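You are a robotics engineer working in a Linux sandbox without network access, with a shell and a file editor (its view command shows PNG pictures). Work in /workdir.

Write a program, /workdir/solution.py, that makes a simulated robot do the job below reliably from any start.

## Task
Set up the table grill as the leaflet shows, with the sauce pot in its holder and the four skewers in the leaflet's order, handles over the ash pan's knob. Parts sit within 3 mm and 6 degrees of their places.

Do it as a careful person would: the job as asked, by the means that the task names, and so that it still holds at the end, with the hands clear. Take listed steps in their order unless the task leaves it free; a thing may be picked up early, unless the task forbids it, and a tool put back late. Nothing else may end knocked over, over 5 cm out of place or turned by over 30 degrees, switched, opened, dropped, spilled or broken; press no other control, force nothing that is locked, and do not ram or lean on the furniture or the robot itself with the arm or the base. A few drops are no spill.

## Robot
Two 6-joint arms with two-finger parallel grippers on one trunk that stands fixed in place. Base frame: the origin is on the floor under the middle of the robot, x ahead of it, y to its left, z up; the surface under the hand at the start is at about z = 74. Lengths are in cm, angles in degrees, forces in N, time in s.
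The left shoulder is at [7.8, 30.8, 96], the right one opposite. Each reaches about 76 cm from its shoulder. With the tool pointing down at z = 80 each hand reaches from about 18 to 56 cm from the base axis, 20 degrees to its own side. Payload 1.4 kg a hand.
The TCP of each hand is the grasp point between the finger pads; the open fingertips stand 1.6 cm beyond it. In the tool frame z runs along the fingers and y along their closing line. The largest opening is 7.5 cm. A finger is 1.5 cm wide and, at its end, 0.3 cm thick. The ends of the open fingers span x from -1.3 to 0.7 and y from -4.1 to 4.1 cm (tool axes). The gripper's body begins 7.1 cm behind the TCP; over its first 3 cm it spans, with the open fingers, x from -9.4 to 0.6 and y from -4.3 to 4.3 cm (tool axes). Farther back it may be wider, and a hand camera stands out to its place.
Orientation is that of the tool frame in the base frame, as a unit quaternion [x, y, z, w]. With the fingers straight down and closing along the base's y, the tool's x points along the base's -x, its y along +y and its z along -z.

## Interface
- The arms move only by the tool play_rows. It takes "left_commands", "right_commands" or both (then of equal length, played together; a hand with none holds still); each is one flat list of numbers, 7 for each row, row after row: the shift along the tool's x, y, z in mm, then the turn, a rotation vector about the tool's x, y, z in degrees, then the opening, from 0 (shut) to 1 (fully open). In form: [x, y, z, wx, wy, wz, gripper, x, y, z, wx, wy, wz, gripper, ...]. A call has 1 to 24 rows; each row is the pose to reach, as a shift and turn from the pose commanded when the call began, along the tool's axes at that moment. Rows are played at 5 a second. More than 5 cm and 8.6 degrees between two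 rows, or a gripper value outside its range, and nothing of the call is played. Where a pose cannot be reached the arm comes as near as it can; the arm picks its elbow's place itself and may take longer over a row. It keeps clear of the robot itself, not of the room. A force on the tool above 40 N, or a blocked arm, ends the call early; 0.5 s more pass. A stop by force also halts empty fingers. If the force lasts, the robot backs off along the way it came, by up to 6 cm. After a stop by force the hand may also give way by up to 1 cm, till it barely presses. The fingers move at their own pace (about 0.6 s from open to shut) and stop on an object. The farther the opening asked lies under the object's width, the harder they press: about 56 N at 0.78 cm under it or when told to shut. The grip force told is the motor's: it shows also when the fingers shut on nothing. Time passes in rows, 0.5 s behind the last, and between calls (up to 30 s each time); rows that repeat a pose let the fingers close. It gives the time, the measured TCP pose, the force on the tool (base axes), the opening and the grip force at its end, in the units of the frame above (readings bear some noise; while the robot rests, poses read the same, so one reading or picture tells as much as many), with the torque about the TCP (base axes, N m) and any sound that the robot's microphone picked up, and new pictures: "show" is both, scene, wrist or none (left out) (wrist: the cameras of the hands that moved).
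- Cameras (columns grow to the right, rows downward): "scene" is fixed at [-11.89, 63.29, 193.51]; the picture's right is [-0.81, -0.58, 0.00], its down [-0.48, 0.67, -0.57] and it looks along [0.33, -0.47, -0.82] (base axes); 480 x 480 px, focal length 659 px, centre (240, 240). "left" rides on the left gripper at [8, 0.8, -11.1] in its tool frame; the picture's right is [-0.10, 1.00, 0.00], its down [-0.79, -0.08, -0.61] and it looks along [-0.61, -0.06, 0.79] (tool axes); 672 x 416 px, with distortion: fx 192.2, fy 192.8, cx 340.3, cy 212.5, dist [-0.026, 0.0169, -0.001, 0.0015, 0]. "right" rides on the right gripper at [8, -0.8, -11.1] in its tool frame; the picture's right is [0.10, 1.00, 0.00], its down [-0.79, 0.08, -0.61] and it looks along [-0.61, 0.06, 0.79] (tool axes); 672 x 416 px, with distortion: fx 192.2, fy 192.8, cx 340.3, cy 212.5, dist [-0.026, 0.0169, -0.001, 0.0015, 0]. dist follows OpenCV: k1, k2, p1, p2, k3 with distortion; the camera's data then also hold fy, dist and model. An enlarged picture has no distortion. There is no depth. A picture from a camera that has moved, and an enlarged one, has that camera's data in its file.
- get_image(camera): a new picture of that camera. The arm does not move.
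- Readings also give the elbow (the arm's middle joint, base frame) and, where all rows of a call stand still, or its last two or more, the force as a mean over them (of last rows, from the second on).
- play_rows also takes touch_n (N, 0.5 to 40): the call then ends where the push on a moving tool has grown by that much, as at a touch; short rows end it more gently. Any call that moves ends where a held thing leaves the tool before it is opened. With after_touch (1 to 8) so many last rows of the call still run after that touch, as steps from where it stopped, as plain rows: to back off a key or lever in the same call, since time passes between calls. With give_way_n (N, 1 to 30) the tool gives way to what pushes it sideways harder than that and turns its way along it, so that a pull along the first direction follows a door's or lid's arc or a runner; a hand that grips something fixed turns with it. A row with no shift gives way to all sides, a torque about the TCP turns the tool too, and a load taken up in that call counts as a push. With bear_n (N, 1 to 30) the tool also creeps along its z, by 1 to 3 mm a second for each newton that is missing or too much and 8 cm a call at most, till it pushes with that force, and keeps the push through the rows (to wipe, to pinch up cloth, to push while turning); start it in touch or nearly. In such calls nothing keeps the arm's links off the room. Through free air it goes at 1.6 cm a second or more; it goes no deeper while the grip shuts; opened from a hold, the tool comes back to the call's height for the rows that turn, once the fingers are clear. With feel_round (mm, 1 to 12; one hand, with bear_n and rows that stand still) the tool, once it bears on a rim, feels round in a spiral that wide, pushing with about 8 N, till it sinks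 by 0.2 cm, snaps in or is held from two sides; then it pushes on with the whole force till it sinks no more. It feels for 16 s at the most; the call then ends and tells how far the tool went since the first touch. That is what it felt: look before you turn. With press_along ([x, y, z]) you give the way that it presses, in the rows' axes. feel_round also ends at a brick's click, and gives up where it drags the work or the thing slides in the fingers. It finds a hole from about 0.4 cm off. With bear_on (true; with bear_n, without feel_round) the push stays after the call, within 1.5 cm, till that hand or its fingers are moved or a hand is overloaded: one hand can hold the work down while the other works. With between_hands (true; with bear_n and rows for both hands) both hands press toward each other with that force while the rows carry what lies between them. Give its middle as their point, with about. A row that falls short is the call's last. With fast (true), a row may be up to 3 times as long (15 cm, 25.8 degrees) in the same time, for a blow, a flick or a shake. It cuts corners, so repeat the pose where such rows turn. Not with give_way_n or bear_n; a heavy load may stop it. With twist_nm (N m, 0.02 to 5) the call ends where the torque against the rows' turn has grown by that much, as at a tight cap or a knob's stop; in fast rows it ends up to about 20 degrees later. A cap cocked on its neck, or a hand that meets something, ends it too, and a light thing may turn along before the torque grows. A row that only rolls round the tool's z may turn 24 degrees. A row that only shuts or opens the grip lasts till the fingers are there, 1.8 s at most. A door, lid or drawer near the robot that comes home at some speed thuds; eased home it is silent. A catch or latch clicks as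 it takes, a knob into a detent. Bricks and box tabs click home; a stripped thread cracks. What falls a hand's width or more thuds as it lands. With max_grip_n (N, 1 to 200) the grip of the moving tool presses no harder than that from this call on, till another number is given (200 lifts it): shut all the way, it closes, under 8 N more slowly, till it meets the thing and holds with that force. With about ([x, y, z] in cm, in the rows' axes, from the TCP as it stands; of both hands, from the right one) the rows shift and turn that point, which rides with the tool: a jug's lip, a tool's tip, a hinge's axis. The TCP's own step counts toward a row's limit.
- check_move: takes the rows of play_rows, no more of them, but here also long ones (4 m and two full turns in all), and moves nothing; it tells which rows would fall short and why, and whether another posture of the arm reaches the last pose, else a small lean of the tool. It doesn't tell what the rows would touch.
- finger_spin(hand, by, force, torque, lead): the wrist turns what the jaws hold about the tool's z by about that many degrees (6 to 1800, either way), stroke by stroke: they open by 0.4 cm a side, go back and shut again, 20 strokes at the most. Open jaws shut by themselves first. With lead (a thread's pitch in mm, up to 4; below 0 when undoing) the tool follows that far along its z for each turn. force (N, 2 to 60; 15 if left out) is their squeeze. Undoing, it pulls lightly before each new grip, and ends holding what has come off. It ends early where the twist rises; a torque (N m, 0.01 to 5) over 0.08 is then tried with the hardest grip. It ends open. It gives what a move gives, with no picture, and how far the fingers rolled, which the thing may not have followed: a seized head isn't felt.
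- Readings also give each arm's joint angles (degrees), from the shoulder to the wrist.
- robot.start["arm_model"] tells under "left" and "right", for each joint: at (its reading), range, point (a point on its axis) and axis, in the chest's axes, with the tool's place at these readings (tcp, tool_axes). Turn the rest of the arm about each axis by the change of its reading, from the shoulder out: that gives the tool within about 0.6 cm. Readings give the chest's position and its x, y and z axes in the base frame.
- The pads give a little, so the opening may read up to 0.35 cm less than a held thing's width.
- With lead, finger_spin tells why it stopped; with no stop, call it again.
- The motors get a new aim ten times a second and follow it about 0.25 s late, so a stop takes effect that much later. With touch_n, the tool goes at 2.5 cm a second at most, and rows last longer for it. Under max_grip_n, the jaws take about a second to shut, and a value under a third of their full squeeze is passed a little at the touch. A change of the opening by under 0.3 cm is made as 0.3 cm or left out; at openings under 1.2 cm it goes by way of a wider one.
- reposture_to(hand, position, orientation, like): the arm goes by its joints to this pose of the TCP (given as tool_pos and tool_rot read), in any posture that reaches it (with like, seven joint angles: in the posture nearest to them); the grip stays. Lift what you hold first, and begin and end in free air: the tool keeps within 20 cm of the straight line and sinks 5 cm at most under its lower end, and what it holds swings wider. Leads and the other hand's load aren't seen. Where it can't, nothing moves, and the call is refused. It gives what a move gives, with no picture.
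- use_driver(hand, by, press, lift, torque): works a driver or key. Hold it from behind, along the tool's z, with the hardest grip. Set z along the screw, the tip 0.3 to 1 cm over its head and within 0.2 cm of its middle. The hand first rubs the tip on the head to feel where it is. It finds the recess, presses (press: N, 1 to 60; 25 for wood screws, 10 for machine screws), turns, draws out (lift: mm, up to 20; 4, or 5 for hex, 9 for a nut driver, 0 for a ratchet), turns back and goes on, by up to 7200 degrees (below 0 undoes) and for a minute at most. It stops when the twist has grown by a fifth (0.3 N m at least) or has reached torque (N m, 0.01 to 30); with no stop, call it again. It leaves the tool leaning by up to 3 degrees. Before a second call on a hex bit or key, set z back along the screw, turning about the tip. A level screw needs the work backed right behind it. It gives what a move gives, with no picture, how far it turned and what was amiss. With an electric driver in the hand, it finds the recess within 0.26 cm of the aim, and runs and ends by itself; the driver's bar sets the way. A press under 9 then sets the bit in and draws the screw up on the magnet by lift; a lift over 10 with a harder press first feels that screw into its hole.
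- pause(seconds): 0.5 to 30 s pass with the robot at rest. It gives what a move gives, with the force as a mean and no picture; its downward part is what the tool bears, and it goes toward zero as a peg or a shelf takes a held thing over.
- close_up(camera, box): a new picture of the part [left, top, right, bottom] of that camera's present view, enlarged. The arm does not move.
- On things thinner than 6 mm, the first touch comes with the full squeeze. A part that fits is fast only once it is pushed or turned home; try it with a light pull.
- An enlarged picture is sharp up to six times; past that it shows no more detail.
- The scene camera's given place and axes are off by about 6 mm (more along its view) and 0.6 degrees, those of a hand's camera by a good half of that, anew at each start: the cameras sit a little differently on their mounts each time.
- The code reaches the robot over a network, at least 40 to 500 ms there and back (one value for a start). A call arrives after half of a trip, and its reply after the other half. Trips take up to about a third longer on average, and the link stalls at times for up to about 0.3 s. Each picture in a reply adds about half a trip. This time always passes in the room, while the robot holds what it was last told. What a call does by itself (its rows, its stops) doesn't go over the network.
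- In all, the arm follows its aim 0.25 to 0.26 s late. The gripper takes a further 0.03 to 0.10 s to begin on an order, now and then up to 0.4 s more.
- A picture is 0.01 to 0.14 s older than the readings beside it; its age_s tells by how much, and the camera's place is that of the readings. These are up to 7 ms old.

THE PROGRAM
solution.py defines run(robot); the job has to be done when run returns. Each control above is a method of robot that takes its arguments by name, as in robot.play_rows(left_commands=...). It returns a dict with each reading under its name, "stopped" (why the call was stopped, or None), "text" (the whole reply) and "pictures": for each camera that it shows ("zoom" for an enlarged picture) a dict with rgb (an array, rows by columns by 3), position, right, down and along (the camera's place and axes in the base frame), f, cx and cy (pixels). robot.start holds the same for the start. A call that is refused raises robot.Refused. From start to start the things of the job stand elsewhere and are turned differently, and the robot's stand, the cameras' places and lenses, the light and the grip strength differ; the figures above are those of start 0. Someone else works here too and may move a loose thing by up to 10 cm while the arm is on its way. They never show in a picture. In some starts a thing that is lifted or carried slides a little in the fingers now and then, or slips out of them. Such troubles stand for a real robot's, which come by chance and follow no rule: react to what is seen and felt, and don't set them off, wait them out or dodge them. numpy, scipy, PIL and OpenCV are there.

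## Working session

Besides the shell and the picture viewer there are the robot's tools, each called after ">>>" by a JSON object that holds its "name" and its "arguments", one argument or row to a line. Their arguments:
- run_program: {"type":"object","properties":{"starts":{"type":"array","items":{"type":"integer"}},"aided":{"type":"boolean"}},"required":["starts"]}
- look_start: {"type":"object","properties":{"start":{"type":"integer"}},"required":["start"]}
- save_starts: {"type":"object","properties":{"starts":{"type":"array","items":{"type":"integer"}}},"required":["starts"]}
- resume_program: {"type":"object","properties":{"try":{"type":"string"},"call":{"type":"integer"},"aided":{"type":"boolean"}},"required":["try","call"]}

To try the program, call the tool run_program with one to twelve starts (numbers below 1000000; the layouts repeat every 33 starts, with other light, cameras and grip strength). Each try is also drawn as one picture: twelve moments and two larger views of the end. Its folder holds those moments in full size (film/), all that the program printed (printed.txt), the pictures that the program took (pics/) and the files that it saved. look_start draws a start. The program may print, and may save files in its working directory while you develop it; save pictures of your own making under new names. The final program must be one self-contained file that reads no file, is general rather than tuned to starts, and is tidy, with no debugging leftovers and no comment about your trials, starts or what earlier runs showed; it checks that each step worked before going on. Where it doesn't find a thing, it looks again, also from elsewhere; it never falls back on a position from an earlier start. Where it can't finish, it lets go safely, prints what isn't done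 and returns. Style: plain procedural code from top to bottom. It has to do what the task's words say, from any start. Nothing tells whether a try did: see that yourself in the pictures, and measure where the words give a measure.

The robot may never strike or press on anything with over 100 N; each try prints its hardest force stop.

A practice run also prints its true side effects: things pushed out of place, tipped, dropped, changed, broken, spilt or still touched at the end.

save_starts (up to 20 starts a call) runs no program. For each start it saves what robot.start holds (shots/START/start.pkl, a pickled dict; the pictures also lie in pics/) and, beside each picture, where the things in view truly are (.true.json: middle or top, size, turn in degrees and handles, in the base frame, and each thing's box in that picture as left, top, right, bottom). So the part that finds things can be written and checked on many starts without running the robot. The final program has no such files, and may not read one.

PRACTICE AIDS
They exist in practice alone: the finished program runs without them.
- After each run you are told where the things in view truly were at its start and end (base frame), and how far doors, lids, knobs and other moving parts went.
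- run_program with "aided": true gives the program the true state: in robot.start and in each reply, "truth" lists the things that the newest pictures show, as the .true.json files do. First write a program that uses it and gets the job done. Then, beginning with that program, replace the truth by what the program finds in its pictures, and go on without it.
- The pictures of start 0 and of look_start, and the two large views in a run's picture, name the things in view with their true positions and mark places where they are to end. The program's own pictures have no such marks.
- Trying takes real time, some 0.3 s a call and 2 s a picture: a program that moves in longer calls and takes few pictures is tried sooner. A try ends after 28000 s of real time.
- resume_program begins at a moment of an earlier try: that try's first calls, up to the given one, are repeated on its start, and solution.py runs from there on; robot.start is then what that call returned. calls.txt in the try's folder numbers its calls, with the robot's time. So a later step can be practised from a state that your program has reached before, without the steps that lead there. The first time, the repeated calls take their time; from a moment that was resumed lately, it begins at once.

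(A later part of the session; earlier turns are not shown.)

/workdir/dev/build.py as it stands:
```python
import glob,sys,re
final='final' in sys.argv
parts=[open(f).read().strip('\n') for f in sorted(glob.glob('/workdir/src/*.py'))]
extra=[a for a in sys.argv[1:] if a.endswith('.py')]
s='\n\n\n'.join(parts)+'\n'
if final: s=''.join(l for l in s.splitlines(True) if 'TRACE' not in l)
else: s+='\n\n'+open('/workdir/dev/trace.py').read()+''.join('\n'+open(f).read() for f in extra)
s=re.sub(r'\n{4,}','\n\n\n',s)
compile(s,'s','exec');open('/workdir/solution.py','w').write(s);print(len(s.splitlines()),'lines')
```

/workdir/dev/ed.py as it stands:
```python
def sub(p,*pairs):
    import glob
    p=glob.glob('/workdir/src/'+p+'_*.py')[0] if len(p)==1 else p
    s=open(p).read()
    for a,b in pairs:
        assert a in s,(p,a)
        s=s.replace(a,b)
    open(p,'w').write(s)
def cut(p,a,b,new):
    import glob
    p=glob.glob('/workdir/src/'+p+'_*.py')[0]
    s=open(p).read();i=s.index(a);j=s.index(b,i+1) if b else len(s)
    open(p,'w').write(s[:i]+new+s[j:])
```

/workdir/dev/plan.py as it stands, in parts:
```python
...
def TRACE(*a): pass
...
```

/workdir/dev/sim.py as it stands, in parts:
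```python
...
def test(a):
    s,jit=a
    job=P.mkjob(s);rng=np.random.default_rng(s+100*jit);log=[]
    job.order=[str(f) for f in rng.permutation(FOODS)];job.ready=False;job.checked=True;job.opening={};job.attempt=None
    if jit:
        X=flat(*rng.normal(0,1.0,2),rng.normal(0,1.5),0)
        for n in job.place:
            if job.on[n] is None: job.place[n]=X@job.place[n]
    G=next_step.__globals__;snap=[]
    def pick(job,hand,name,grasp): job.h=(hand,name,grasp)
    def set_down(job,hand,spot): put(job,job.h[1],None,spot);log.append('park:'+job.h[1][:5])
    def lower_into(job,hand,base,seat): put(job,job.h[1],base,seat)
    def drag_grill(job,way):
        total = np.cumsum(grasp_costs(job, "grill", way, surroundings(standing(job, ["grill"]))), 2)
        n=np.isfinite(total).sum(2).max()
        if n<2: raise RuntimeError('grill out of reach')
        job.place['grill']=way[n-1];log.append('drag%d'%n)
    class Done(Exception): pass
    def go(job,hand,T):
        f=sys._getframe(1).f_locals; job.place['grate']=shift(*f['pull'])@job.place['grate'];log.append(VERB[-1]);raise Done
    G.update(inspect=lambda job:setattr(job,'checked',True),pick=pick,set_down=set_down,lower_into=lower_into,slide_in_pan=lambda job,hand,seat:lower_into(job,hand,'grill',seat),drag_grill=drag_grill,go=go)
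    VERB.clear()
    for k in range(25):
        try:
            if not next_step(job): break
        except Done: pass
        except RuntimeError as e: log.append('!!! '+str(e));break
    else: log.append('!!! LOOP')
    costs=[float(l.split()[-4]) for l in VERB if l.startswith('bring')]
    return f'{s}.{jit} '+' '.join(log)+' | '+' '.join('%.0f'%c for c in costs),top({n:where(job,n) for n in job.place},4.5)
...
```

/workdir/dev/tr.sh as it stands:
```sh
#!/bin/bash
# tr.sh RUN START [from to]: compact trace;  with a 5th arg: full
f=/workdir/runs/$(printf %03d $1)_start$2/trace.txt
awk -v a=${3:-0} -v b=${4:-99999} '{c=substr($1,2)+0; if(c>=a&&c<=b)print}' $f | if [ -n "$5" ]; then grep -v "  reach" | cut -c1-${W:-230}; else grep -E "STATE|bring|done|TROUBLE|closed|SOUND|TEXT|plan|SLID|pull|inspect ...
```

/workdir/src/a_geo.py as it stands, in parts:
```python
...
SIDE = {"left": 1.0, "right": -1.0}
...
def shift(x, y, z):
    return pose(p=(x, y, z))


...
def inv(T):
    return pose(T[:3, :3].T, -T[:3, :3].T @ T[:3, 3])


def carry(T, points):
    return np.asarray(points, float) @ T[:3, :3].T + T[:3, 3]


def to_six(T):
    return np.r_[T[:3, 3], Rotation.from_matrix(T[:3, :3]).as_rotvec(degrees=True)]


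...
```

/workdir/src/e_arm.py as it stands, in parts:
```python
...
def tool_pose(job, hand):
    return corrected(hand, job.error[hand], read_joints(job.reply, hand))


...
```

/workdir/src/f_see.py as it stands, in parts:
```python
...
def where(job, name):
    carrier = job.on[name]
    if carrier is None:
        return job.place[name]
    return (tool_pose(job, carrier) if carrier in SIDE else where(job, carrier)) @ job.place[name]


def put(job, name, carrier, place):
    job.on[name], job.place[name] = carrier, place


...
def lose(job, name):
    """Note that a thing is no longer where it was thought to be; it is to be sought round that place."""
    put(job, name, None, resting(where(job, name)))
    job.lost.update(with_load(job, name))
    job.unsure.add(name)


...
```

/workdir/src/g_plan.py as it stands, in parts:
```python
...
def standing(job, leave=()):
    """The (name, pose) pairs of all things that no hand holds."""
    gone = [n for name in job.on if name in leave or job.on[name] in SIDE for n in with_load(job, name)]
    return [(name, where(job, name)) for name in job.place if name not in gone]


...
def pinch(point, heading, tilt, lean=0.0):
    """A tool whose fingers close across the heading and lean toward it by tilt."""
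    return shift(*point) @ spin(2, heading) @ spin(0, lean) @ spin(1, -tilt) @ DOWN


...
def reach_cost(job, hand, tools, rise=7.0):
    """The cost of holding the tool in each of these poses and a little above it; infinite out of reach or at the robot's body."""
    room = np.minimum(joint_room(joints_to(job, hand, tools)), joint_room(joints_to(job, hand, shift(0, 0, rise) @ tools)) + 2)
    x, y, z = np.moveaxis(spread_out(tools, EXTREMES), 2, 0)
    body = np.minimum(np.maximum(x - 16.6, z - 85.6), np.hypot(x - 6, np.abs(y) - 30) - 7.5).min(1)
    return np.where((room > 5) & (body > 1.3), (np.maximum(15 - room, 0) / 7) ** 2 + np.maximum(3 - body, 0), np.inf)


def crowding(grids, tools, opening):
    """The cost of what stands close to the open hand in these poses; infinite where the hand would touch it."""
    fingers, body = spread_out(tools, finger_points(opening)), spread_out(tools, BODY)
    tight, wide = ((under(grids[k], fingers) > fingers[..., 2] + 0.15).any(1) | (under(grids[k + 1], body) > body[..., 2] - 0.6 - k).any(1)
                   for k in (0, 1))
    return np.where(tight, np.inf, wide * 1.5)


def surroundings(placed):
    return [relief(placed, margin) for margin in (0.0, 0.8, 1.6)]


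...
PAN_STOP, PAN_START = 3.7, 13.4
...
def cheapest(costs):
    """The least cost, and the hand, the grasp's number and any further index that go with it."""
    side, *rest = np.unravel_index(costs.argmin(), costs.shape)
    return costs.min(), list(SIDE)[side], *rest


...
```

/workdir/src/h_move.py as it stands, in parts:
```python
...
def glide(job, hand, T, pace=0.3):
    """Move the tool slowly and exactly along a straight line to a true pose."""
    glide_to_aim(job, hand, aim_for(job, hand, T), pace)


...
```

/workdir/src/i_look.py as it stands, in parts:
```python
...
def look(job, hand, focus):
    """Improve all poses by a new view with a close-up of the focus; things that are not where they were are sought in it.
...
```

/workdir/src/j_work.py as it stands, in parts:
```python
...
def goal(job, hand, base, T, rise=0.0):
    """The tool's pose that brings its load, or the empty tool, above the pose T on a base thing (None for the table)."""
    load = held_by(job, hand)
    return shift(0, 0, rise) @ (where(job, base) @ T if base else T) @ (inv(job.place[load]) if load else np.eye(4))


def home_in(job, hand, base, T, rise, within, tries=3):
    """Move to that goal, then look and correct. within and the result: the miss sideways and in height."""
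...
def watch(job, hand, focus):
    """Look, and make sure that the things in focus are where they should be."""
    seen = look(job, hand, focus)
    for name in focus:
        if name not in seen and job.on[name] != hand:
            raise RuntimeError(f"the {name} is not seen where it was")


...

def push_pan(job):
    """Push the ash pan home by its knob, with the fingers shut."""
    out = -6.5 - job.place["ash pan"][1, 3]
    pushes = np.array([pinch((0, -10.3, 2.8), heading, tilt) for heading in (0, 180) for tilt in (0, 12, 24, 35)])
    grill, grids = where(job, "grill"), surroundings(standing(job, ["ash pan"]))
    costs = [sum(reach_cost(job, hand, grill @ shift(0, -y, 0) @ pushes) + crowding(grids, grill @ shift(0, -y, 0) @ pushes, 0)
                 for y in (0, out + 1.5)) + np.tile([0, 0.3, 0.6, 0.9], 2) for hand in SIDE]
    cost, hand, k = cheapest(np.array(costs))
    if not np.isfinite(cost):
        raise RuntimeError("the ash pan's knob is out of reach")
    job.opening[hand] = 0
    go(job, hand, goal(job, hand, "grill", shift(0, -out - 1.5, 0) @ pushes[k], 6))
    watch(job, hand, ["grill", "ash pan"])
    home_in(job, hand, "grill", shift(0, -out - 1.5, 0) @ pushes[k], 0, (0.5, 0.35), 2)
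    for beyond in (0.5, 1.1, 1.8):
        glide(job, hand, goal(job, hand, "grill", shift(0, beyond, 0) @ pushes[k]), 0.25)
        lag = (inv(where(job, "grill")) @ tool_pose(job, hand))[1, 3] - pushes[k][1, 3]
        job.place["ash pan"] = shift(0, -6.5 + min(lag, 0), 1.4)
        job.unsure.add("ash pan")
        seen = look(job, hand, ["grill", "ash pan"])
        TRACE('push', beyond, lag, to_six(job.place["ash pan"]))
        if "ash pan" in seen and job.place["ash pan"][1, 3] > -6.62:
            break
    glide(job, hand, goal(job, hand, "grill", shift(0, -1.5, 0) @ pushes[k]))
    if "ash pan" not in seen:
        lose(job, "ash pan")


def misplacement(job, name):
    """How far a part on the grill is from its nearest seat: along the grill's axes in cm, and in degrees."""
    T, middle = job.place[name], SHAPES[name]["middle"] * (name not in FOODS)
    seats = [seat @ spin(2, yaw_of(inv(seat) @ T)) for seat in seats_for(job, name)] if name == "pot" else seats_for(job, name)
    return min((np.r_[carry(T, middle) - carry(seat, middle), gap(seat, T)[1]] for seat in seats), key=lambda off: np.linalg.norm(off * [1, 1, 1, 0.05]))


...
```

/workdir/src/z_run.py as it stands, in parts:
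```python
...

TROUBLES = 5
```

```bash
cd /workdir/dev; cat > /tmp/e.py <<'EOF'
from ed import *
cut('j','def push_pan(job):','def misplacement','''def pan_push(job):
    """The best way to push the ash pan's knob: the hand, and the tool's poses on the grill before and after the push."""
    knob = carry(job.place["ash pan"], (0, -3.28, 1.5))
    lead, grill, grids = shift(0, min(knob[1], -9.8) + 8.3, min(knob[2] - 2.9, 0)), where(job, "grill"), surroundings(standing(job, ["ash pan"]))
    pushes = np.array([pinch((0, -10.25, 4.1), heading, tilt) for heading in (0, 180) for tilt in (0, 12, 24, 35)])
    costs = [sum(reach_cost(job, hand, tools) + crowding(grids, tools, 0) for tools in (grill @ lead @ pushes, grill @ pushes))
             + np.tile([0, 0.3, 0.6, 0.9], 2) for hand in SIDE]
    cost, hand, k = cheapest(np.array(costs))
    if not np.isfinite(cost):
        raise RuntimeError("the ash pan's knob is out of reach")
    return hand, lead @ pushes[k], pushes[k]


def push_pan(job):
    """Push the ash pan home by its knob, with the fingers shut."""
    hand, before, after = pan_push(job)
    job.opening[hand] = 0
    go(job, hand, goal(job, hand, "grill", before, 6))
    watch(job, hand, ["grill", "ash pan"])
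    home_in(job, hand, "grill", before, 0, (0.5, 0.35), 2)
    for beyond in (0.5, 1.1, 1.8):
        glide(job, hand, goal(job, hand, "grill", shift(0, beyond, 0) @ after), 0.25)
        lag = (inv(where(job, "grill")) @ tool_pose(job, hand))[1, 3] - after[1, 3]
        job.place["ash pan"] = shift(0, -6.5 + min(lag, 0), 1.4)
        job.unsure.add("ash pan")
        seen = look(job, hand, ["grill", "ash pan"])
        TRACE('push', beyond, lag, to_six(job.place["ash pan"]))
        if "ash pan" in seen and job.place["ash pan"][1, 3] > -6.62:
            break
    glide(job, hand, goal(job, hand, "grill", shift(0, -1.5, 0) @ after))
    if "ash pan" not in seen:
        lose(job, "ash pan")


''')
sub('j',("min(knob[1], -9.8) + 8.3","min(knob[1], -9.8) + 8.3"))
sub('/workdir/dev/sim.py',("slide_in_pan=lambda job,hand,seat:lower_into(job,hand,'grill',seat)","slide_in_pan=lambda job,hand,seat:lower_into(job,hand,'grill',shift(0,-PAN_STOP,0)@seat),push_pan=lambda job:(pan_push(job),put(job,'ash pan','grill',shift(0,-6.5,1.4)))"))
sub('z',("TROUBLES = 5","TROUBLES = 8"))
EOF
python3 /tmp/e.py; cd ..; python3 dev/build.py; cd dev; time OMP_NUM_THREADS=1 python3 sim.py
```

```text
2072 lines
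0.0 park:pot drag8 | 0 2 0 3 0 0 0 1 0
1.0 park:ash p drag5 | 0 1 1 1 1 0 0 0 0
2.0 drag9 pull 0.42 left [   7.63   -3.96    1.54 -148.73   55.73   51.21] [-7.88  1.39  0.  ] | 2 inf 1 1 3 0 0 0 0 0
3.0 park:pot drag6 | 0 0 0 1 0 0 1 1 1
4.0 park:pot park:ash p drag15 | 2 2 2 3 0 0 0 0 0
5.0 park:pot drag3 | 2 1 1 1 0 0 0 0 0
6.0 park:ash p drag7 | 0 3 1 1 0 0 0 0 0
7.0 park:pot drag13 drag5 | 2 2 1 2 0 0 0 0 0
8.0 park:pot park:ash p drag13 | 0 1 1 1 0 0 0 0 0
9.0 park:ash p drag5 | 2 3 1 1 0 0 0 0 0
10.0 park:pot drag5 pull -0.19 left [   9.32   -3.75    1.6  -163.1    38.48   43.7 ] [-7.52  2.74  0.  ] | 2 inf 1 1 2 0 0 0 0 0
11.0 park:pot park:ash p drag8 pull 2.86 left [ -5.77   4.24   1.46  70.46 119.22 -29.19] [-10.   0.   0.] park:grate | 2 inf 12 4 1 3 1 0 0 0 0
12.0 park:pot park:maize park:grate drag14 | 0 1 1 1 0 0 0 0 0
13.0 park:ash p drag9 | 2 2 1 1 0 0 0 0 0
14.0 park:pot drag13 drag5 pull 3.51 left [ -0.05   4.46   1.41 126.41  40.83 -28.22] [-10.   0.   0.] park:grate | 2 inf 8 1 1 2 0 0 0 0 0
15.0 park:pot park:maize drag3 | 1 0 0 1 0 1 0 0 0
16.0 park:pot park:grate | 2 8 1 1 1 0 0 0 0 0
17.0 park:ash p drag11 | 0 1 1 1 0 0 2 0 0
18.0 park:ash p drag5 park:grate | 0 6 0 1 3 0 0 0 0 0
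19.0 park:ash p drag7 | 0 1 0 0 1 1 1 1 1
20.0 park:ash p drag7 | 1 3 1 1 0 0 0 0 0
21.0 drag7 park:ash p pull 0.60 left [  3.94   4.03   1.54 139.73  69.52 -48.11] [-10.39   6.     0.  ] | 8 2 inf 1 1 1 2 0 0 0 0
22.0 park:pot drag15 pull -0.05 left [ -9.49   3.89   1.54  39.77 137.25 -13.69] [-5.64  2.05  0.  ] | 0 inf 1 3 3 1 0 0 0 0
23.0 park:ash p drag13 | 2 1 1 1 0 0 2 0 0
24.0 park:ash p drag7 | 7 1 0 0 1 0 0 0 0
25.0 park:pot drag3 | 0 2 1 1 0 0 0 0 0
26.0 park:ash p drag5 pull 2.60 left [   9.55   -3.75    1.54 -163.61   23.69   56.34] [-9.85  1.74  0.  ] | 2 inf 1 1 3 0 0 0 0 0
27.0 park:ash p drag14 | 2 1 1 1 0 0 0 0 0
28.0 park:pot park:ash p drag8 | 4 2 1 1 1 0 4 0 0
29.0 park:pot park:maize drag5 | 2 1 1 3 0 0 0 0 0
30.0 park:ash p drag7 | 1 1 1 1 3 0 0 0 0
31.0 park:pot park:ash p drag5 pull 0.04 left [   7.47   -3.81    1.6  -154.76   56.34   41.47] [-6.  0.  0.] | 2 inf 1 1 1 0 0 0 0 0
32.0 park:pot drag3 pull 0.06 left [  7.44   3.84   1.6  149.87  64.92 -40.16] [-7.66  6.43  0.  ] | 2 inf 1 1 1 0 0 0 0 0Traceback (most recent call last):
  File "/tmp/e.py", line 1, in <module>
    from ed import *
ModuleNotFoundError: No module named 'ed'

real	3m5.731s
user	5m40.586s
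sys	0m5.953s
```

```bash
cd /workdir/dev; ./tr.sh 22 24 20 145 f | head -50
```

```text
[24 52 37] mount right [ 0.33 -0.25 -0.2  -0.   -0.    0.  ] {'tips': (np.float64(0.4946497283715444), np.float64(4964.648188184586))}
[24 52 42]   locate grill share 0.87 colour 0.77 length 4056 [47.59  2.05 74.  ] 14
[24 52 42]   locate grill share 0.75 colour 0.77 length 4202 [47.54  2.18 74.  ] -166
[24 52 42]   locate grill share 0.58 colour 0.72 length 4548 [49.05  1.64 74.  ] -167
[24 52 42]   locate grill share 0.73 colour 0.77 length 4215 [47.56  2.38 74.  ] -167
[24 52 46]   locate grill share 0.86 colour 0.81 length 3337 [45.54  1.73 74.  ] 11
[24 52 46]   locate grill share 0.68 colour 0.80 length 3020 [44.9   1.65 74.  ] -171
[24 52 47]   locate grill share 0.47 colour 0.81 length 3519 [47.25  3.77 74.  ] 7
[24 52 47]   locate grill share 0.68 colour 0.80 length 2981 [45.34  1.77 74.  ] -170
[24 52 47]   register 0 0.84 [-0.22 -0.4   0.21 -0.32 -0.41  0.06]
[24 52 47]   register 0 0.87 [-0.04  0.1  -0.01  0.23  0.15 -0.25]
[24 52 52]   locate ash pan share 0.83 colour 0.71 length 7802 [43.45 26.37 74.  ] 108
[24 52 53]   locate ash pan share 0.69 colour 0.72 length 6090 [31.86 22.43 74.  ] -72
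[24 52 53]   locate ash pan share 0.64 colour 0.71 length 6118 [31.78 23.06 74.  ] -74
[24 52 56]   locate rail stand share 0.77 colour 0.72 length 3008 [50.33 43.87 74.  ] 179
[24 52 56]   locate rail stand share 0.76 colour 0.69 length 2998 [50.35 43.89 74.  ] -1
[24 52 56]   locate rail stand share 0.62 colour 0.66 length 3012 [47.94 43.91 74.  ] -1
[24 52 61]   locate skewer rest share 0.63 colour 0.38 length 7087 [ 53.3  -21.09  74.  ] -97
[24 52 62]   locate skewer rest share 0.49 colour 0.28 length 7769 [ 52.8  -25.71  74.  ] -97
[24 52 62]   locate skewer rest share 0.41 colour 0.25 length 7950 [ 52.27 -30.43  74.  ] -96
[24 52 66]   locate grate share 0.81 colour 0.71 length 9592 [63.36 27.06 74.  ] 34
[24 52 66]   locate grate share 0.70 colour 0.65 length 10032 [62.15 26.28 74.  ] 34
[24 52 67]   locate grate share 0.72 colour 0.66 length 8858 [65.05 28.29 74.  ] 35
[24 52 69]   locate pot share 0.89 colour 0.79 length 868 [ 33.69 -14.25  74.  ] -7
[24 52 69]   locate pot share 0.89 colour 0.78 length 868 [ 33.66 -14.23  74.  ] 3
[24 52 69]   locate pot share 0.36 colour 0.63 length 198 [90.59 20.82 74.  ] -1
[24 52 72]   locate leaflet share 0.90 colour 0.77 length 861 [ 83.34 -21.79  74.  ] -83
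[24 52 72]   locate leaflet share 0.67 colour 0.70 length 819 [ 83.87 -28.55  74.  ] -83
[24 52 72]   locate leaflet share 0.62 colour 0.68 length 861 [ 82.44 -16.65  74.  ] -83
[24 52 73]   locate first rail share 0.76 colour 0.50 length 2568 [50.45 46.25 74.46] 179
[24 52 73]   locate first rail share 0.67 colour 0.50 length 2634 [50.33 41.84 74.46] 179
[24 52 74]   locate second rail share 0.71 colour 0.50 length 2638 [50.41 41.95 74.43] 179
[24 52 75]   locate sausage share 0.77 colour 0.68 length 2122 [ 52.94 -23.45  77.33] -97
[24 52 75]   locate sausage share 0.60 colour 0.00 length 1813 [ 53.18 -23.44  77.32] 83
[24 52 76]   locate maize share 0.85 colour 0.68 length 1670 [ 54.16 -13.83  77.34] -97
[24 52 76]   locate maize share 0.67 colour 0.00 length 1421 [ 54.31 -13.85  77.34] 83
[24 52 78]   locate pepper share 0.78 colour 0.72 length 3380 [ 52.47 -28.26  77.34] -97
[24 52 78]   locate pepper share 0.67 colour 0.00 length 2873 [ 52.54 -28.26  77.34] 83
[24 52 79]   locate cheese share 0.81 colour 0.67 length 2215 [ 53.64 -18.67  77.35] -97
[24 52 79]   locate cheese share 0.69 colour 0.00 length 1729 [ 53.73 -18.68  77.35] 83
[24 52 80] order (np.float64(0.6759255035878544), ('sausage', 'maize', 'pepper', 'cheese'))
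[24 52 80] STATE ash pan
[24 52 89] plan 7 [ 42.23   9.64  74.     0.     0.   -48.48] [('ash pan', 'left')]
[31 102 113]   register 0 0.79 [-0.08  0.58 -0.49  2.51 -2.68 -0.09]
[31 102 113] look 1 l corr 0.58 4.1 *ash p 0.66/5908 
[34 109 119]   register 3 0.60 [-0.21  0.11  0.02 -0.12 -0.16  0.13]
[34 109 119] look 2 l corr 0.21 0.3 *ash p 0.03/6100 
[34 109 120]   locate ash pan share 0.91 colour 0.84 length 5100 [47.8  31.46 74.  ] 107
[34 109 120]   locate ash pan share 0.55 colour 0.80 length 5417 [36.7  27.51 74.  ] -70
[34 109 120]   locate ash pan share 0.69 colour 0.86 length 5514 [37.12 27.63 74.  ] -72
```

```bash
cd /workdir/dev; PYTHONPATH=. python3 /tmp/e.py && cd .. && python3 dev/build.py && cd dev && OMP_NUM_THREADS=1 python3 sim.py 0 24 28 21
```

```text
2078 lines
0.0 park:pot drag8 | 0 2 0 3 0 0 0 1 0
24.0 park:ash p drag7 | 7 1 0 0 1 0 0 0 0
28.0 park:pot park:ash p drag8 | 4 2 1 1 1 0 4 0 0
21.0 drag7 park:ash p pull 0.60 left [  3.94   4.03   1.54 139.73  69.52 -48.11] [-10.39   6.     0.  ] | 8 2 inf 1 1 1 2 0 0 0 0
```

>>> {"name": "run_program", "arguments": {
  "starts": [0,2,14,24,12,28],
  "aided": true
}}

```text
start 0: the program ran to its end; ended at 2431 s after 966 calls; force stops 0; side effects: none; picture: runs/023_start0/film.png
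truly, at the start (base frame, cm): table grill middle [45.3, -13.5, 78.6], turned -89.0 degrees; ash pan middle [34.4, 17.0, 75.4], turned -164.0 degrees; fire grate middle [65.2, 10.8, 75.6], turned 103.0 degrees; notched rail middle [35.1, 35.5, 77.4], turned 3.0 degrees; notched rail middle [35.3, 31.1, 77.4], turned 3.0 degrees; sausage skewer middle [42.1, -46.2, 77.3], turned -79.0 degrees; maize skewer middle [40.3, -36.7, 77.3], turned -79.0 degrees; pepper skewer middle [43.0, -50.9, 77.3], turned -79.0 degrees; cheese skewer middle [41.2, -41.4, 77.3], turned -79.0 degrees; sauce pot middle [28.0, -3.9, 76.2], turned 14.0 degrees; rail stand middle [35.2, 33.3, 75.0], turned -87.0 degrees; skewer rest middle [45.0, -43.2, 76.3], turned -79.0 degrees
truly, at the end (base frame, cm): table grill middle [33.3, -4.2, 78.6], turned -150.0 degrees; ash pan middle [35.0, -0.7, 76.8], turned -150.0 degrees; fire grate middle [36.1, -2.5, 80.2], turned -150.0 degrees; notched rail middle [26.5, 9.4, 74.3], turned -158.0 degrees; notched rail middle [39.4, -6.1, 83.5], turned 32.0 degrees; sausage skewer middle [40.2, 5.0, 83.6], turned -142.0 degrees; maize skewer middle [40.3, -36.7, 77.3], turned -79.0 degrees; pepper skewer middle [43.0, -50.9, 77.3], turned -79.0 degrees; cheese skewer middle [41.2, -41.4, 77.3], turned -79.0 degrees; sauce pot middle [22.1, -10.8, 81.2], turned -46.0 degrees; rail stand middle [35.3, 33.3, 75.0], turned -87.0 degrees; skewer rest middle [45.0, -43.2, 76.3], turned -79.0 degrees
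Setback: the sausage is not to be found
Setback: the sausage is not to be found
Setback: the sausage is not to be found
Setback: the sausage is not to be found
Setback: the sausage is not to be found
Setback: the sausage is not to be found
Setback: the sausage is not to be found
Setback: the sausage is not to be found
Not in place: sausage, maize, pepper, cheese

start 2: the program ran to its end; ended at 675 s after 230 calls; force stops 0; side effects: none; picture: runs/023_start2/film.png
truly, at the start (base frame, cm): table grill middle [53.3, -22.7, 78.6], turned 4.0 degrees; ash pan middle [44.7, 9.1, 75.4], turned -75.0 degrees; fire grate middle [70.0, 7.5, 75.6], turned -160.0 degrees; notched rail middle [48.7, 28.9, 77.4], turned -8.0 degrees; notched rail middle [48.0, 24.5, 77.4], turned -8.0 degrees; sausage skewer middle [46.5, -60.6, 77.3], turned -98.0 degrees; maize skewer middle [47.8, -51.1, 77.3], turned -98.0 degrees; pepper skewer middle [45.8, -65.3, 77.3], turned -98.0 degrees; cheese skewer middle [47.1, -55.8, 77.3], turned -98.0 degrees; sauce pot middle [52.3, -38.8, 76.2], turned -128.0 degrees; rail stand middle [48.3, 26.7, 75.0], turned -98.0 degrees; skewer rest middle [50.2, -58.7, 76.3], turned -98.0 degrees
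truly, at the end (base frame, cm): table grill middle [47.2, -17.6, 78.6], turned -78.0 degrees; ash pan middle [44.4, -14.9, 76.8], turned -78.0 degrees; fire grate middle [62.9, 8.7, 75.6], turned -154.0 degrees; notched rail middle [48.7, 28.9, 77.4], turned -8.0 degrees; notched rail middle [48.0, 24.5, 77.4], turned -8.0 degrees; sausage skewer middle [46.5, -60.6, 77.3], turned -98.0 degrees; maize skewer middle [47.8, -51.1, 77.3], turned -98.0 degrees; pepper skewer middle [45.8, -65.3, 77.3], turned -98.0 degrees; cheese skewer middle [47.1, -55.8, 77.3], turned -98.0 degrees; sauce pot middle [52.3, -38.8, 76.2], turned -128.0 degrees; skewer rest middle [50.2, -58.7, 76.3], turned -98.0 degrees; rail stand middle [48.3, 26.7, 75.0], turned -98.0 degrees
Setback: the grate cannot be brought to its place
Setback: the grate cannot be brought to its place
Setback: the grate cannot be brought to its place
Setback: the grate cannot be brought to its place
Setback: the grate cannot be brought to its place
Setback: the grate cannot be brought to its place
Setback: the grate cannot be brought to its place
Setback: the grate cannot be brought to its place
Not in place: grate, first rail, second rail, pot, sausage, maize, pepper, cheese

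start 14: the program ran to its end; ended at 1757 s after 699 calls; force stops 0; side effects: tg stand tipped; picture: runs/023_start14/film.png
truly, at the start (base frame, cm): table grill middle [57.9, -12.0, 78.6], turned 89.0 degrees; ash pan middle [51.3, 19.7, 75.4], turned -74.0 degrees; fire grate middle [76.7, 15.3, 75.6], turned 87.0 degrees; notched rail middle [53.5, 38.1, 77.4], turned -4.0 degrees; notched rail middle [53.2, 33.7, 77.4], turned -4.0 degrees; sausage skewer middle [43.3, -45.6, 77.3], turned -80.0 degrees; maize skewer middle [41.6, -36.1, 77.3], turned -80.0 degrees; pepper skewer middle [44.1, -50.3, 77.3], turned -80.0 degrees; cheese skewer middle [42.4, -40.8, 77.3], turned -80.0 degrees; sauce pot middle [45.4, -17.7, 76.2], turned -29.0 degrees; skewer rest middle [46.2, -42.6, 76.3], turned -80.0 degrees; rail stand middle [53.4, 35.9, 75.0], turned -94.0 degrees
truly, at the end (base frame, cm): table grill middle [41.1, -16.2, 78.6], turned -67.0 degrees; ash pan middle [37.8, -14.2, 76.8], turned -66.0 degrees; fire grate middle [39.8, -13.4, 80.2], turned -67.0 degrees; notched rail middle [55.7, 9.7, 74.4], turned 51.0 degrees; notched rail middle [57.1, 24.3, 74.4], turned 10.0 degrees; sausage skewer middle [43.3, -45.6, 77.3], turned -80.0 degrees; maize skewer middle [41.6, -36.1, 77.3], turned -80.0 degrees; pepper skewer middle [44.1, -50.3, 77.3], turned -80.0 degrees; cheese skewer middle [42.4, -40.8, 77.3], turned -80.0 degrees; sauce pot middle [35.8, -28.0, 76.2], turned 150.0 degrees; skewer rest middle [46.2, -42.6, 76.3], turned -80.0 degrees
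Setback: the ash pan is not seen where it was
Setback: the grill is not seen where it was
Setback: the left arm was stopped: stopped in row 22 (left hand): the held thing left the tool; the commanded pose is now the measured one
Setback: the grate does not go into its place
Setback: the grate does not go into its place
Setback: the grate is not seen where it was
Setback: there is no room to work at the grill
Setback: there is no room to work at the grill
Not in place: first rail, second rail, pot, sausage, maize, pepper, cheese

start 24: the program ran to its end; ended at 1646 s after 647 calls; force stops 0; side effects: none; picture: runs/023_start24/film.png
truly, at the start (base frame, cm): table grill middle [48.5, 2.2, 78.6], turned 11.0 degrees; ash pan middle [38.8, 24.9, 75.4], turned 108.0 degrees; fire grate middle [62.9, 26.8, 75.6], turned -146.0 degrees; notched rail middle [50.0, 46.2, 77.4], turned -2.0 degrees; notched rail middle [49.9, 41.8, 77.4], turned -2.0 degrees; sausage skewer middle [48.7, -23.0, 77.3], turned -97.0 degrees; maize skewer middle [49.9, -13.4, 77.3], turned -97.0 degrees; pepper skewer middle [48.1, -27.7, 77.3], turned -97.0 degrees; cheese skewer middle [49.3, -18.2, 77.3], turned -97.0 degrees; sauce pot middle [32.9, -14.1, 76.2], turned -120.0 degrees; skewer rest middle [52.4, -21.0, 76.3], turned -97.0 degrees; rail stand middle [49.9, 44.0, 75.0], turned -92.0 degrees
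truly, at the end (base frame, cm): table grill middle [46.7, 6.0, 78.6], turned -67.0 degrees; ash pan middle [43.5, 8.0, 76.8], turned -67.0 degrees; fire grate middle [45.4, 9.1, 80.2], turned 113.0 degrees; notched rail middle [40.9, 6.9, 84.0], turned -67.0 degrees; notched rail middle [50.1, 10.8, 84.0], turned -67.0 degrees; sausage skewer middle [39.7, 14.1, 85.7], turned -67.0 degrees; maize skewer middle [41.6, 9.7, 85.7], turned -67.0 degrees; pepper skewer middle [43.5, 5.3, 85.7], turned -67.0 degrees; cheese skewer middle [45.3, 0.8, 85.7], turned -66.0 degrees; sauce pot middle [51.8, -5.9, 81.2], turned 173.0 degrees; rail stand middle [49.8, 44.0, 75.0], turned -92.0 degrees
Setback: the grill is not seen where it was
Setback: the right arm was stopped: stopped in row 16 (right hand): the held thing left the tool; the commanded pose is now the measured one
The grill is set up.

start 12: the program ran to its end; ended at 2428 s after 968 calls; force stops 0; side effects: none; picture: runs/023_start12/film.png
truly, at the start (base frame, cm): table grill middle [43.7, -5.0, 78.6], turned 168.0 degrees; ash pan middle [37.9, 27.3, 75.4], turned -8.0 degrees; fire grate middle [60.9, 15.9, 75.6], turned -6.0 degrees; notched rail middle [44.4, 45.2, 77.4], turned 6.0 degrees; notched rail middle [44.8, 40.8, 77.4], turned 6.0 degrees; sausage skewer middle [45.7, -33.8, 77.3], turned -94.0 degrees; maize skewer middle [40.8, -44.7, 75.4], turned 83.0 degrees; pepper skewer middle [45.4, -38.6, 77.3], turned -94.0 degrees; cheese skewer middle [46.1, -29.1, 77.3], turned -94.0 degrees; sauce pot middle [43.2, 9.5, 76.2], turned 85.0 degrees; rail stand middle [44.6, 43.0, 75.0], turned -84.0 degrees; skewer rest middle [49.3, -31.7, 76.3], turned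 -94.0 degrees
truly, at the end (base frame, cm): table grill middle [49.0, -2.0, 78.6], turned -53.0 degrees; ash pan middle [45.5, -1.0, 76.8], turned -53.0 degrees; fire grate middle [47.2, 0.4, 80.2], turned -53.0 degrees; notched rail middle [51.1, 3.5, 84.0], turned -53.0 degrees; notched rail middle [43.2, -2.6, 84.0], turned -53.0 degrees; sausage skewer middle [40.2, 4.1, 85.7], turned -52.0 degrees; maize skewer middle [43.3, 0.5, 85.9], turned -141.0 degrees; pepper skewer middle [46.0, -3.5, 85.7], turned -52.0 degrees; cheese skewer middle [49.0, -7.2, 85.7], turned -53.0 degrees; sauce pot middle [57.0, -12.2, 81.2], turned -25.0 degrees; rail stand middle [44.2, 42.9, 75.0], turned -84.0 degrees; skewer rest middle [49.3, -31.7, 76.3], turned -94.0 degrees
Setback: the ash pan does not go into its slot
Setback: the ash pan does not go into its slot
The grill is set up.

start 28: the program ran to its end; ended at 1910 s after 795 calls; force stops 0; side effects: none; picture: runs/023_start28/film.png
truly, at the start (base frame, cm): table grill middle [46.1, -14.0, 78.6], turned -87.0 degrees; ash pan middle [40.5, 17.5, 75.4], turned -100.0 degrees; fire grate middle [65.2, 11.1, 75.6], turned -96.0 degrees; notched rail middle [52.3, 36.5, 77.4], turned 2.0 degrees; notched rail middle [52.5, 32.1, 77.4], turned 2.0 degrees; sausage skewer middle [36.7, -47.5, 77.3], turned -104.0 degrees; maize skewer middle [57.0, -20.1, 75.4], turned 179.0 degrees; pepper skewer middle [35.6, -52.2, 77.3], turned -104.0 degrees; cheese skewer middle [37.9, -42.8, 77.3], turned -104.0 degrees; sauce pot middle [30.5, -14.5, 76.2], turned -116.0 degrees; rail stand middle [52.4, 34.3, 75.0], turned -88.0 degrees; skewer rest middle [40.7, -46.0, 76.3], turned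 -104.0 degrees
truly, at the end (base frame, cm): table grill middle [36.9, -0.4, 78.6], turned -154.0 degrees; ash pan middle [38.9, 2.9, 76.8], turned -154.0 degrees; fire grate middle [39.7, 0.8, 80.2], turned 26.0 degrees; notched rail middle [41.8, -3.7, 84.0], turned 26.0 degrees; notched rail middle [37.7, 5.2, 84.0], turned 26.0 degrees; sausage skewer middle [44.8, 7.1, 85.8], turned -156.0 degrees; maize skewer middle [58.6, -20.1, 75.4], turned -175.0 degrees; pepper skewer middle [36.5, -52.6, 77.3], turned -102.0 degrees; cheese skewer middle [38.5, -43.2, 77.3], turned -102.0 degrees; sauce pot middle [25.3, -5.9, 81.2], turned -77.0 degrees; skewer rest middle [41.4, -46.3, 76.3], turned -102.0 degrees; rail stand middle [51.8, 34.2, 75.0], turned -87.0 degrees
Setback: the left arm was stopped: stopped in row 8 (left hand): the held thing left the tool; the commanded pose is now the measured one
Setback: the grate does not go into its place
Setback: the grate does not go into its place
Setback: the left arm was stopped: stopped in row 8 (left hand): the arm was blocked; the commanded pose is now the measured one
Setback: the sausage does not go into its place
Setback: the maize is not seen where it was
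Setback: the maize cannot be brought to its place
Setback: the maize cannot be brought to its place
Not in place: maize, pepper, cheese
```

```bash
cd /workdir/dev; ./tr.sh 23 0 | head -60
```

```text
[25 51 87] STATE ash pan
[25 51 116] plan 8 [  36.95   -2.4    74.     -0.     -0.   -149.43] [('pot', 'right')]
[42 118 164] closed pot 4.64 [-0.04 -0.02 -0.24  0.09 -0.32 -0.02]
[72 187 243] closed grill 0.40 [-0.05  0.07 -0.    0.31 -0.02  0.11]
[99 254 334] done ash pan None
[99 254 334] STATE ash pan
[99 254 336] plan 1 [  35.94   -2.41   74.     -0.     -0.   -149.89] []
[99 254 336] bring ash pan 1.50 left 6 True
[116 301 369] closed ash pan 3.57 [-0.1   0.04 -0.05  0.26 -0.49  0.09]
[122 317 387]   SLID ash pan [0.67 0.75 0.47 0.51] [-0.21 -0.03 -0.1   0.26  0.55 -0.23]
[145 362 435] done ash pan [-0.05 -3.79  0.    0.26]
[145 362 435] STATE ash pan
[159 394 460] done ash pan [0.06 0.   0.   0.22]
[159 394 460] STATE grate
[159 394 460] bring grate 3.04 left 17 True
[173 426 489] closed grate 3.97 [-0.25 -0.08 -0.19  0.05 -0.29 -0.18]
[179 442 509]   SLID grate [0.57 0.83 0.54 0.56] [ 0.01 -0.01 -0.02  0.28 -3.36 -0.25]
[207 497 578] done grate [-0.1   0.29  0.1   0.2 ]
[207 497 578] STATE grate
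[207 497 579] bring grate 0.00 left 1 True
[221 528 603] closed grate 0.78 [-0.05  0.01 -0.05  0.1  -0.2   0.13]
[268 628 742] done grate [-0.12  0.08 -0.12  0.46]
[268 628 742] STATE first rail
[268 628 742] bring first rail 0.00 left 19 True
[280 655 763] closed first rail 0.27 [-0.07  0.09 -0.09 -0.19 -0.17  0.3 ]
[314 733 865] done first rail [0.16 0.15 0.   2.48]
[314 733 865] STATE second rail
[314 733 865] bring second rail 3.18 left 11 True
[328 767 883] closed second rail 0.27 [-0.01 -0.07  0.02  0.14  0.35 -0.1 ]
[353 824 937] done second rail [-0.13  0.04  0.26  2.29]
[353 824 937] STATE grate
[353 824 937] bring grate 2.64 right 14 True
[378 888 984] closed grate 3.99 [-0.14  0.11  0.33 -0.06 -0.33 -0.05]
[381 895 997] TEXT ['heard: thud']
[411 961 1076] done grate [-0.2   0.    0.08  0.39]
[411 961 1076] STATE pot
[411 961 1076] bring pot 0.00 right 8 True
[424 995 1095] closed pot 4.64 [ 0.03  0.04  0.03 -0.3  -0.15  0.12]
[445 1041 1137] done pot [ 0.13  0.06 -0.17  1.39]
[445 1041 1137] STATE sausage
[445 1041 1137] bring sausage 0.35 right 19 True
[457 1068 1155] closed sausage 1.49 [ 0.13 -0.04 -0.05  0.07 -0.11  0.05]
[483 1130 1209] done sausage None
[483 1130 1209] STATE sausage
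[544 1292 1328] TROUBLE the sausage is not to be found
[544 1292 1328] STATE sausage
[604 1453 1451] TROUBLE the sausage is not to be found
[604 1453 1451] STATE sausage
[664 1614 1577] TROUBLE the sausage is not to be found
[664 1614 1577] STATE sausage
[724 1774 1702] TROUBLE the sausage is not to be found
[724 1774 1702] STATE sausage
[784 1935 1828] TROUBLE the sausage is not to be found
[784 1935 1828] STATE sausage
[844 2096 1957] TROUBLE the sausage is not to be found
[844 2096 1957] STATE sausage
[904 2257 2084] TROUBLE the sausage is not to be found
[904 2257 2084] STATE sausage
[964 2419 2214] TROUBLE the sausage is not to be found
```

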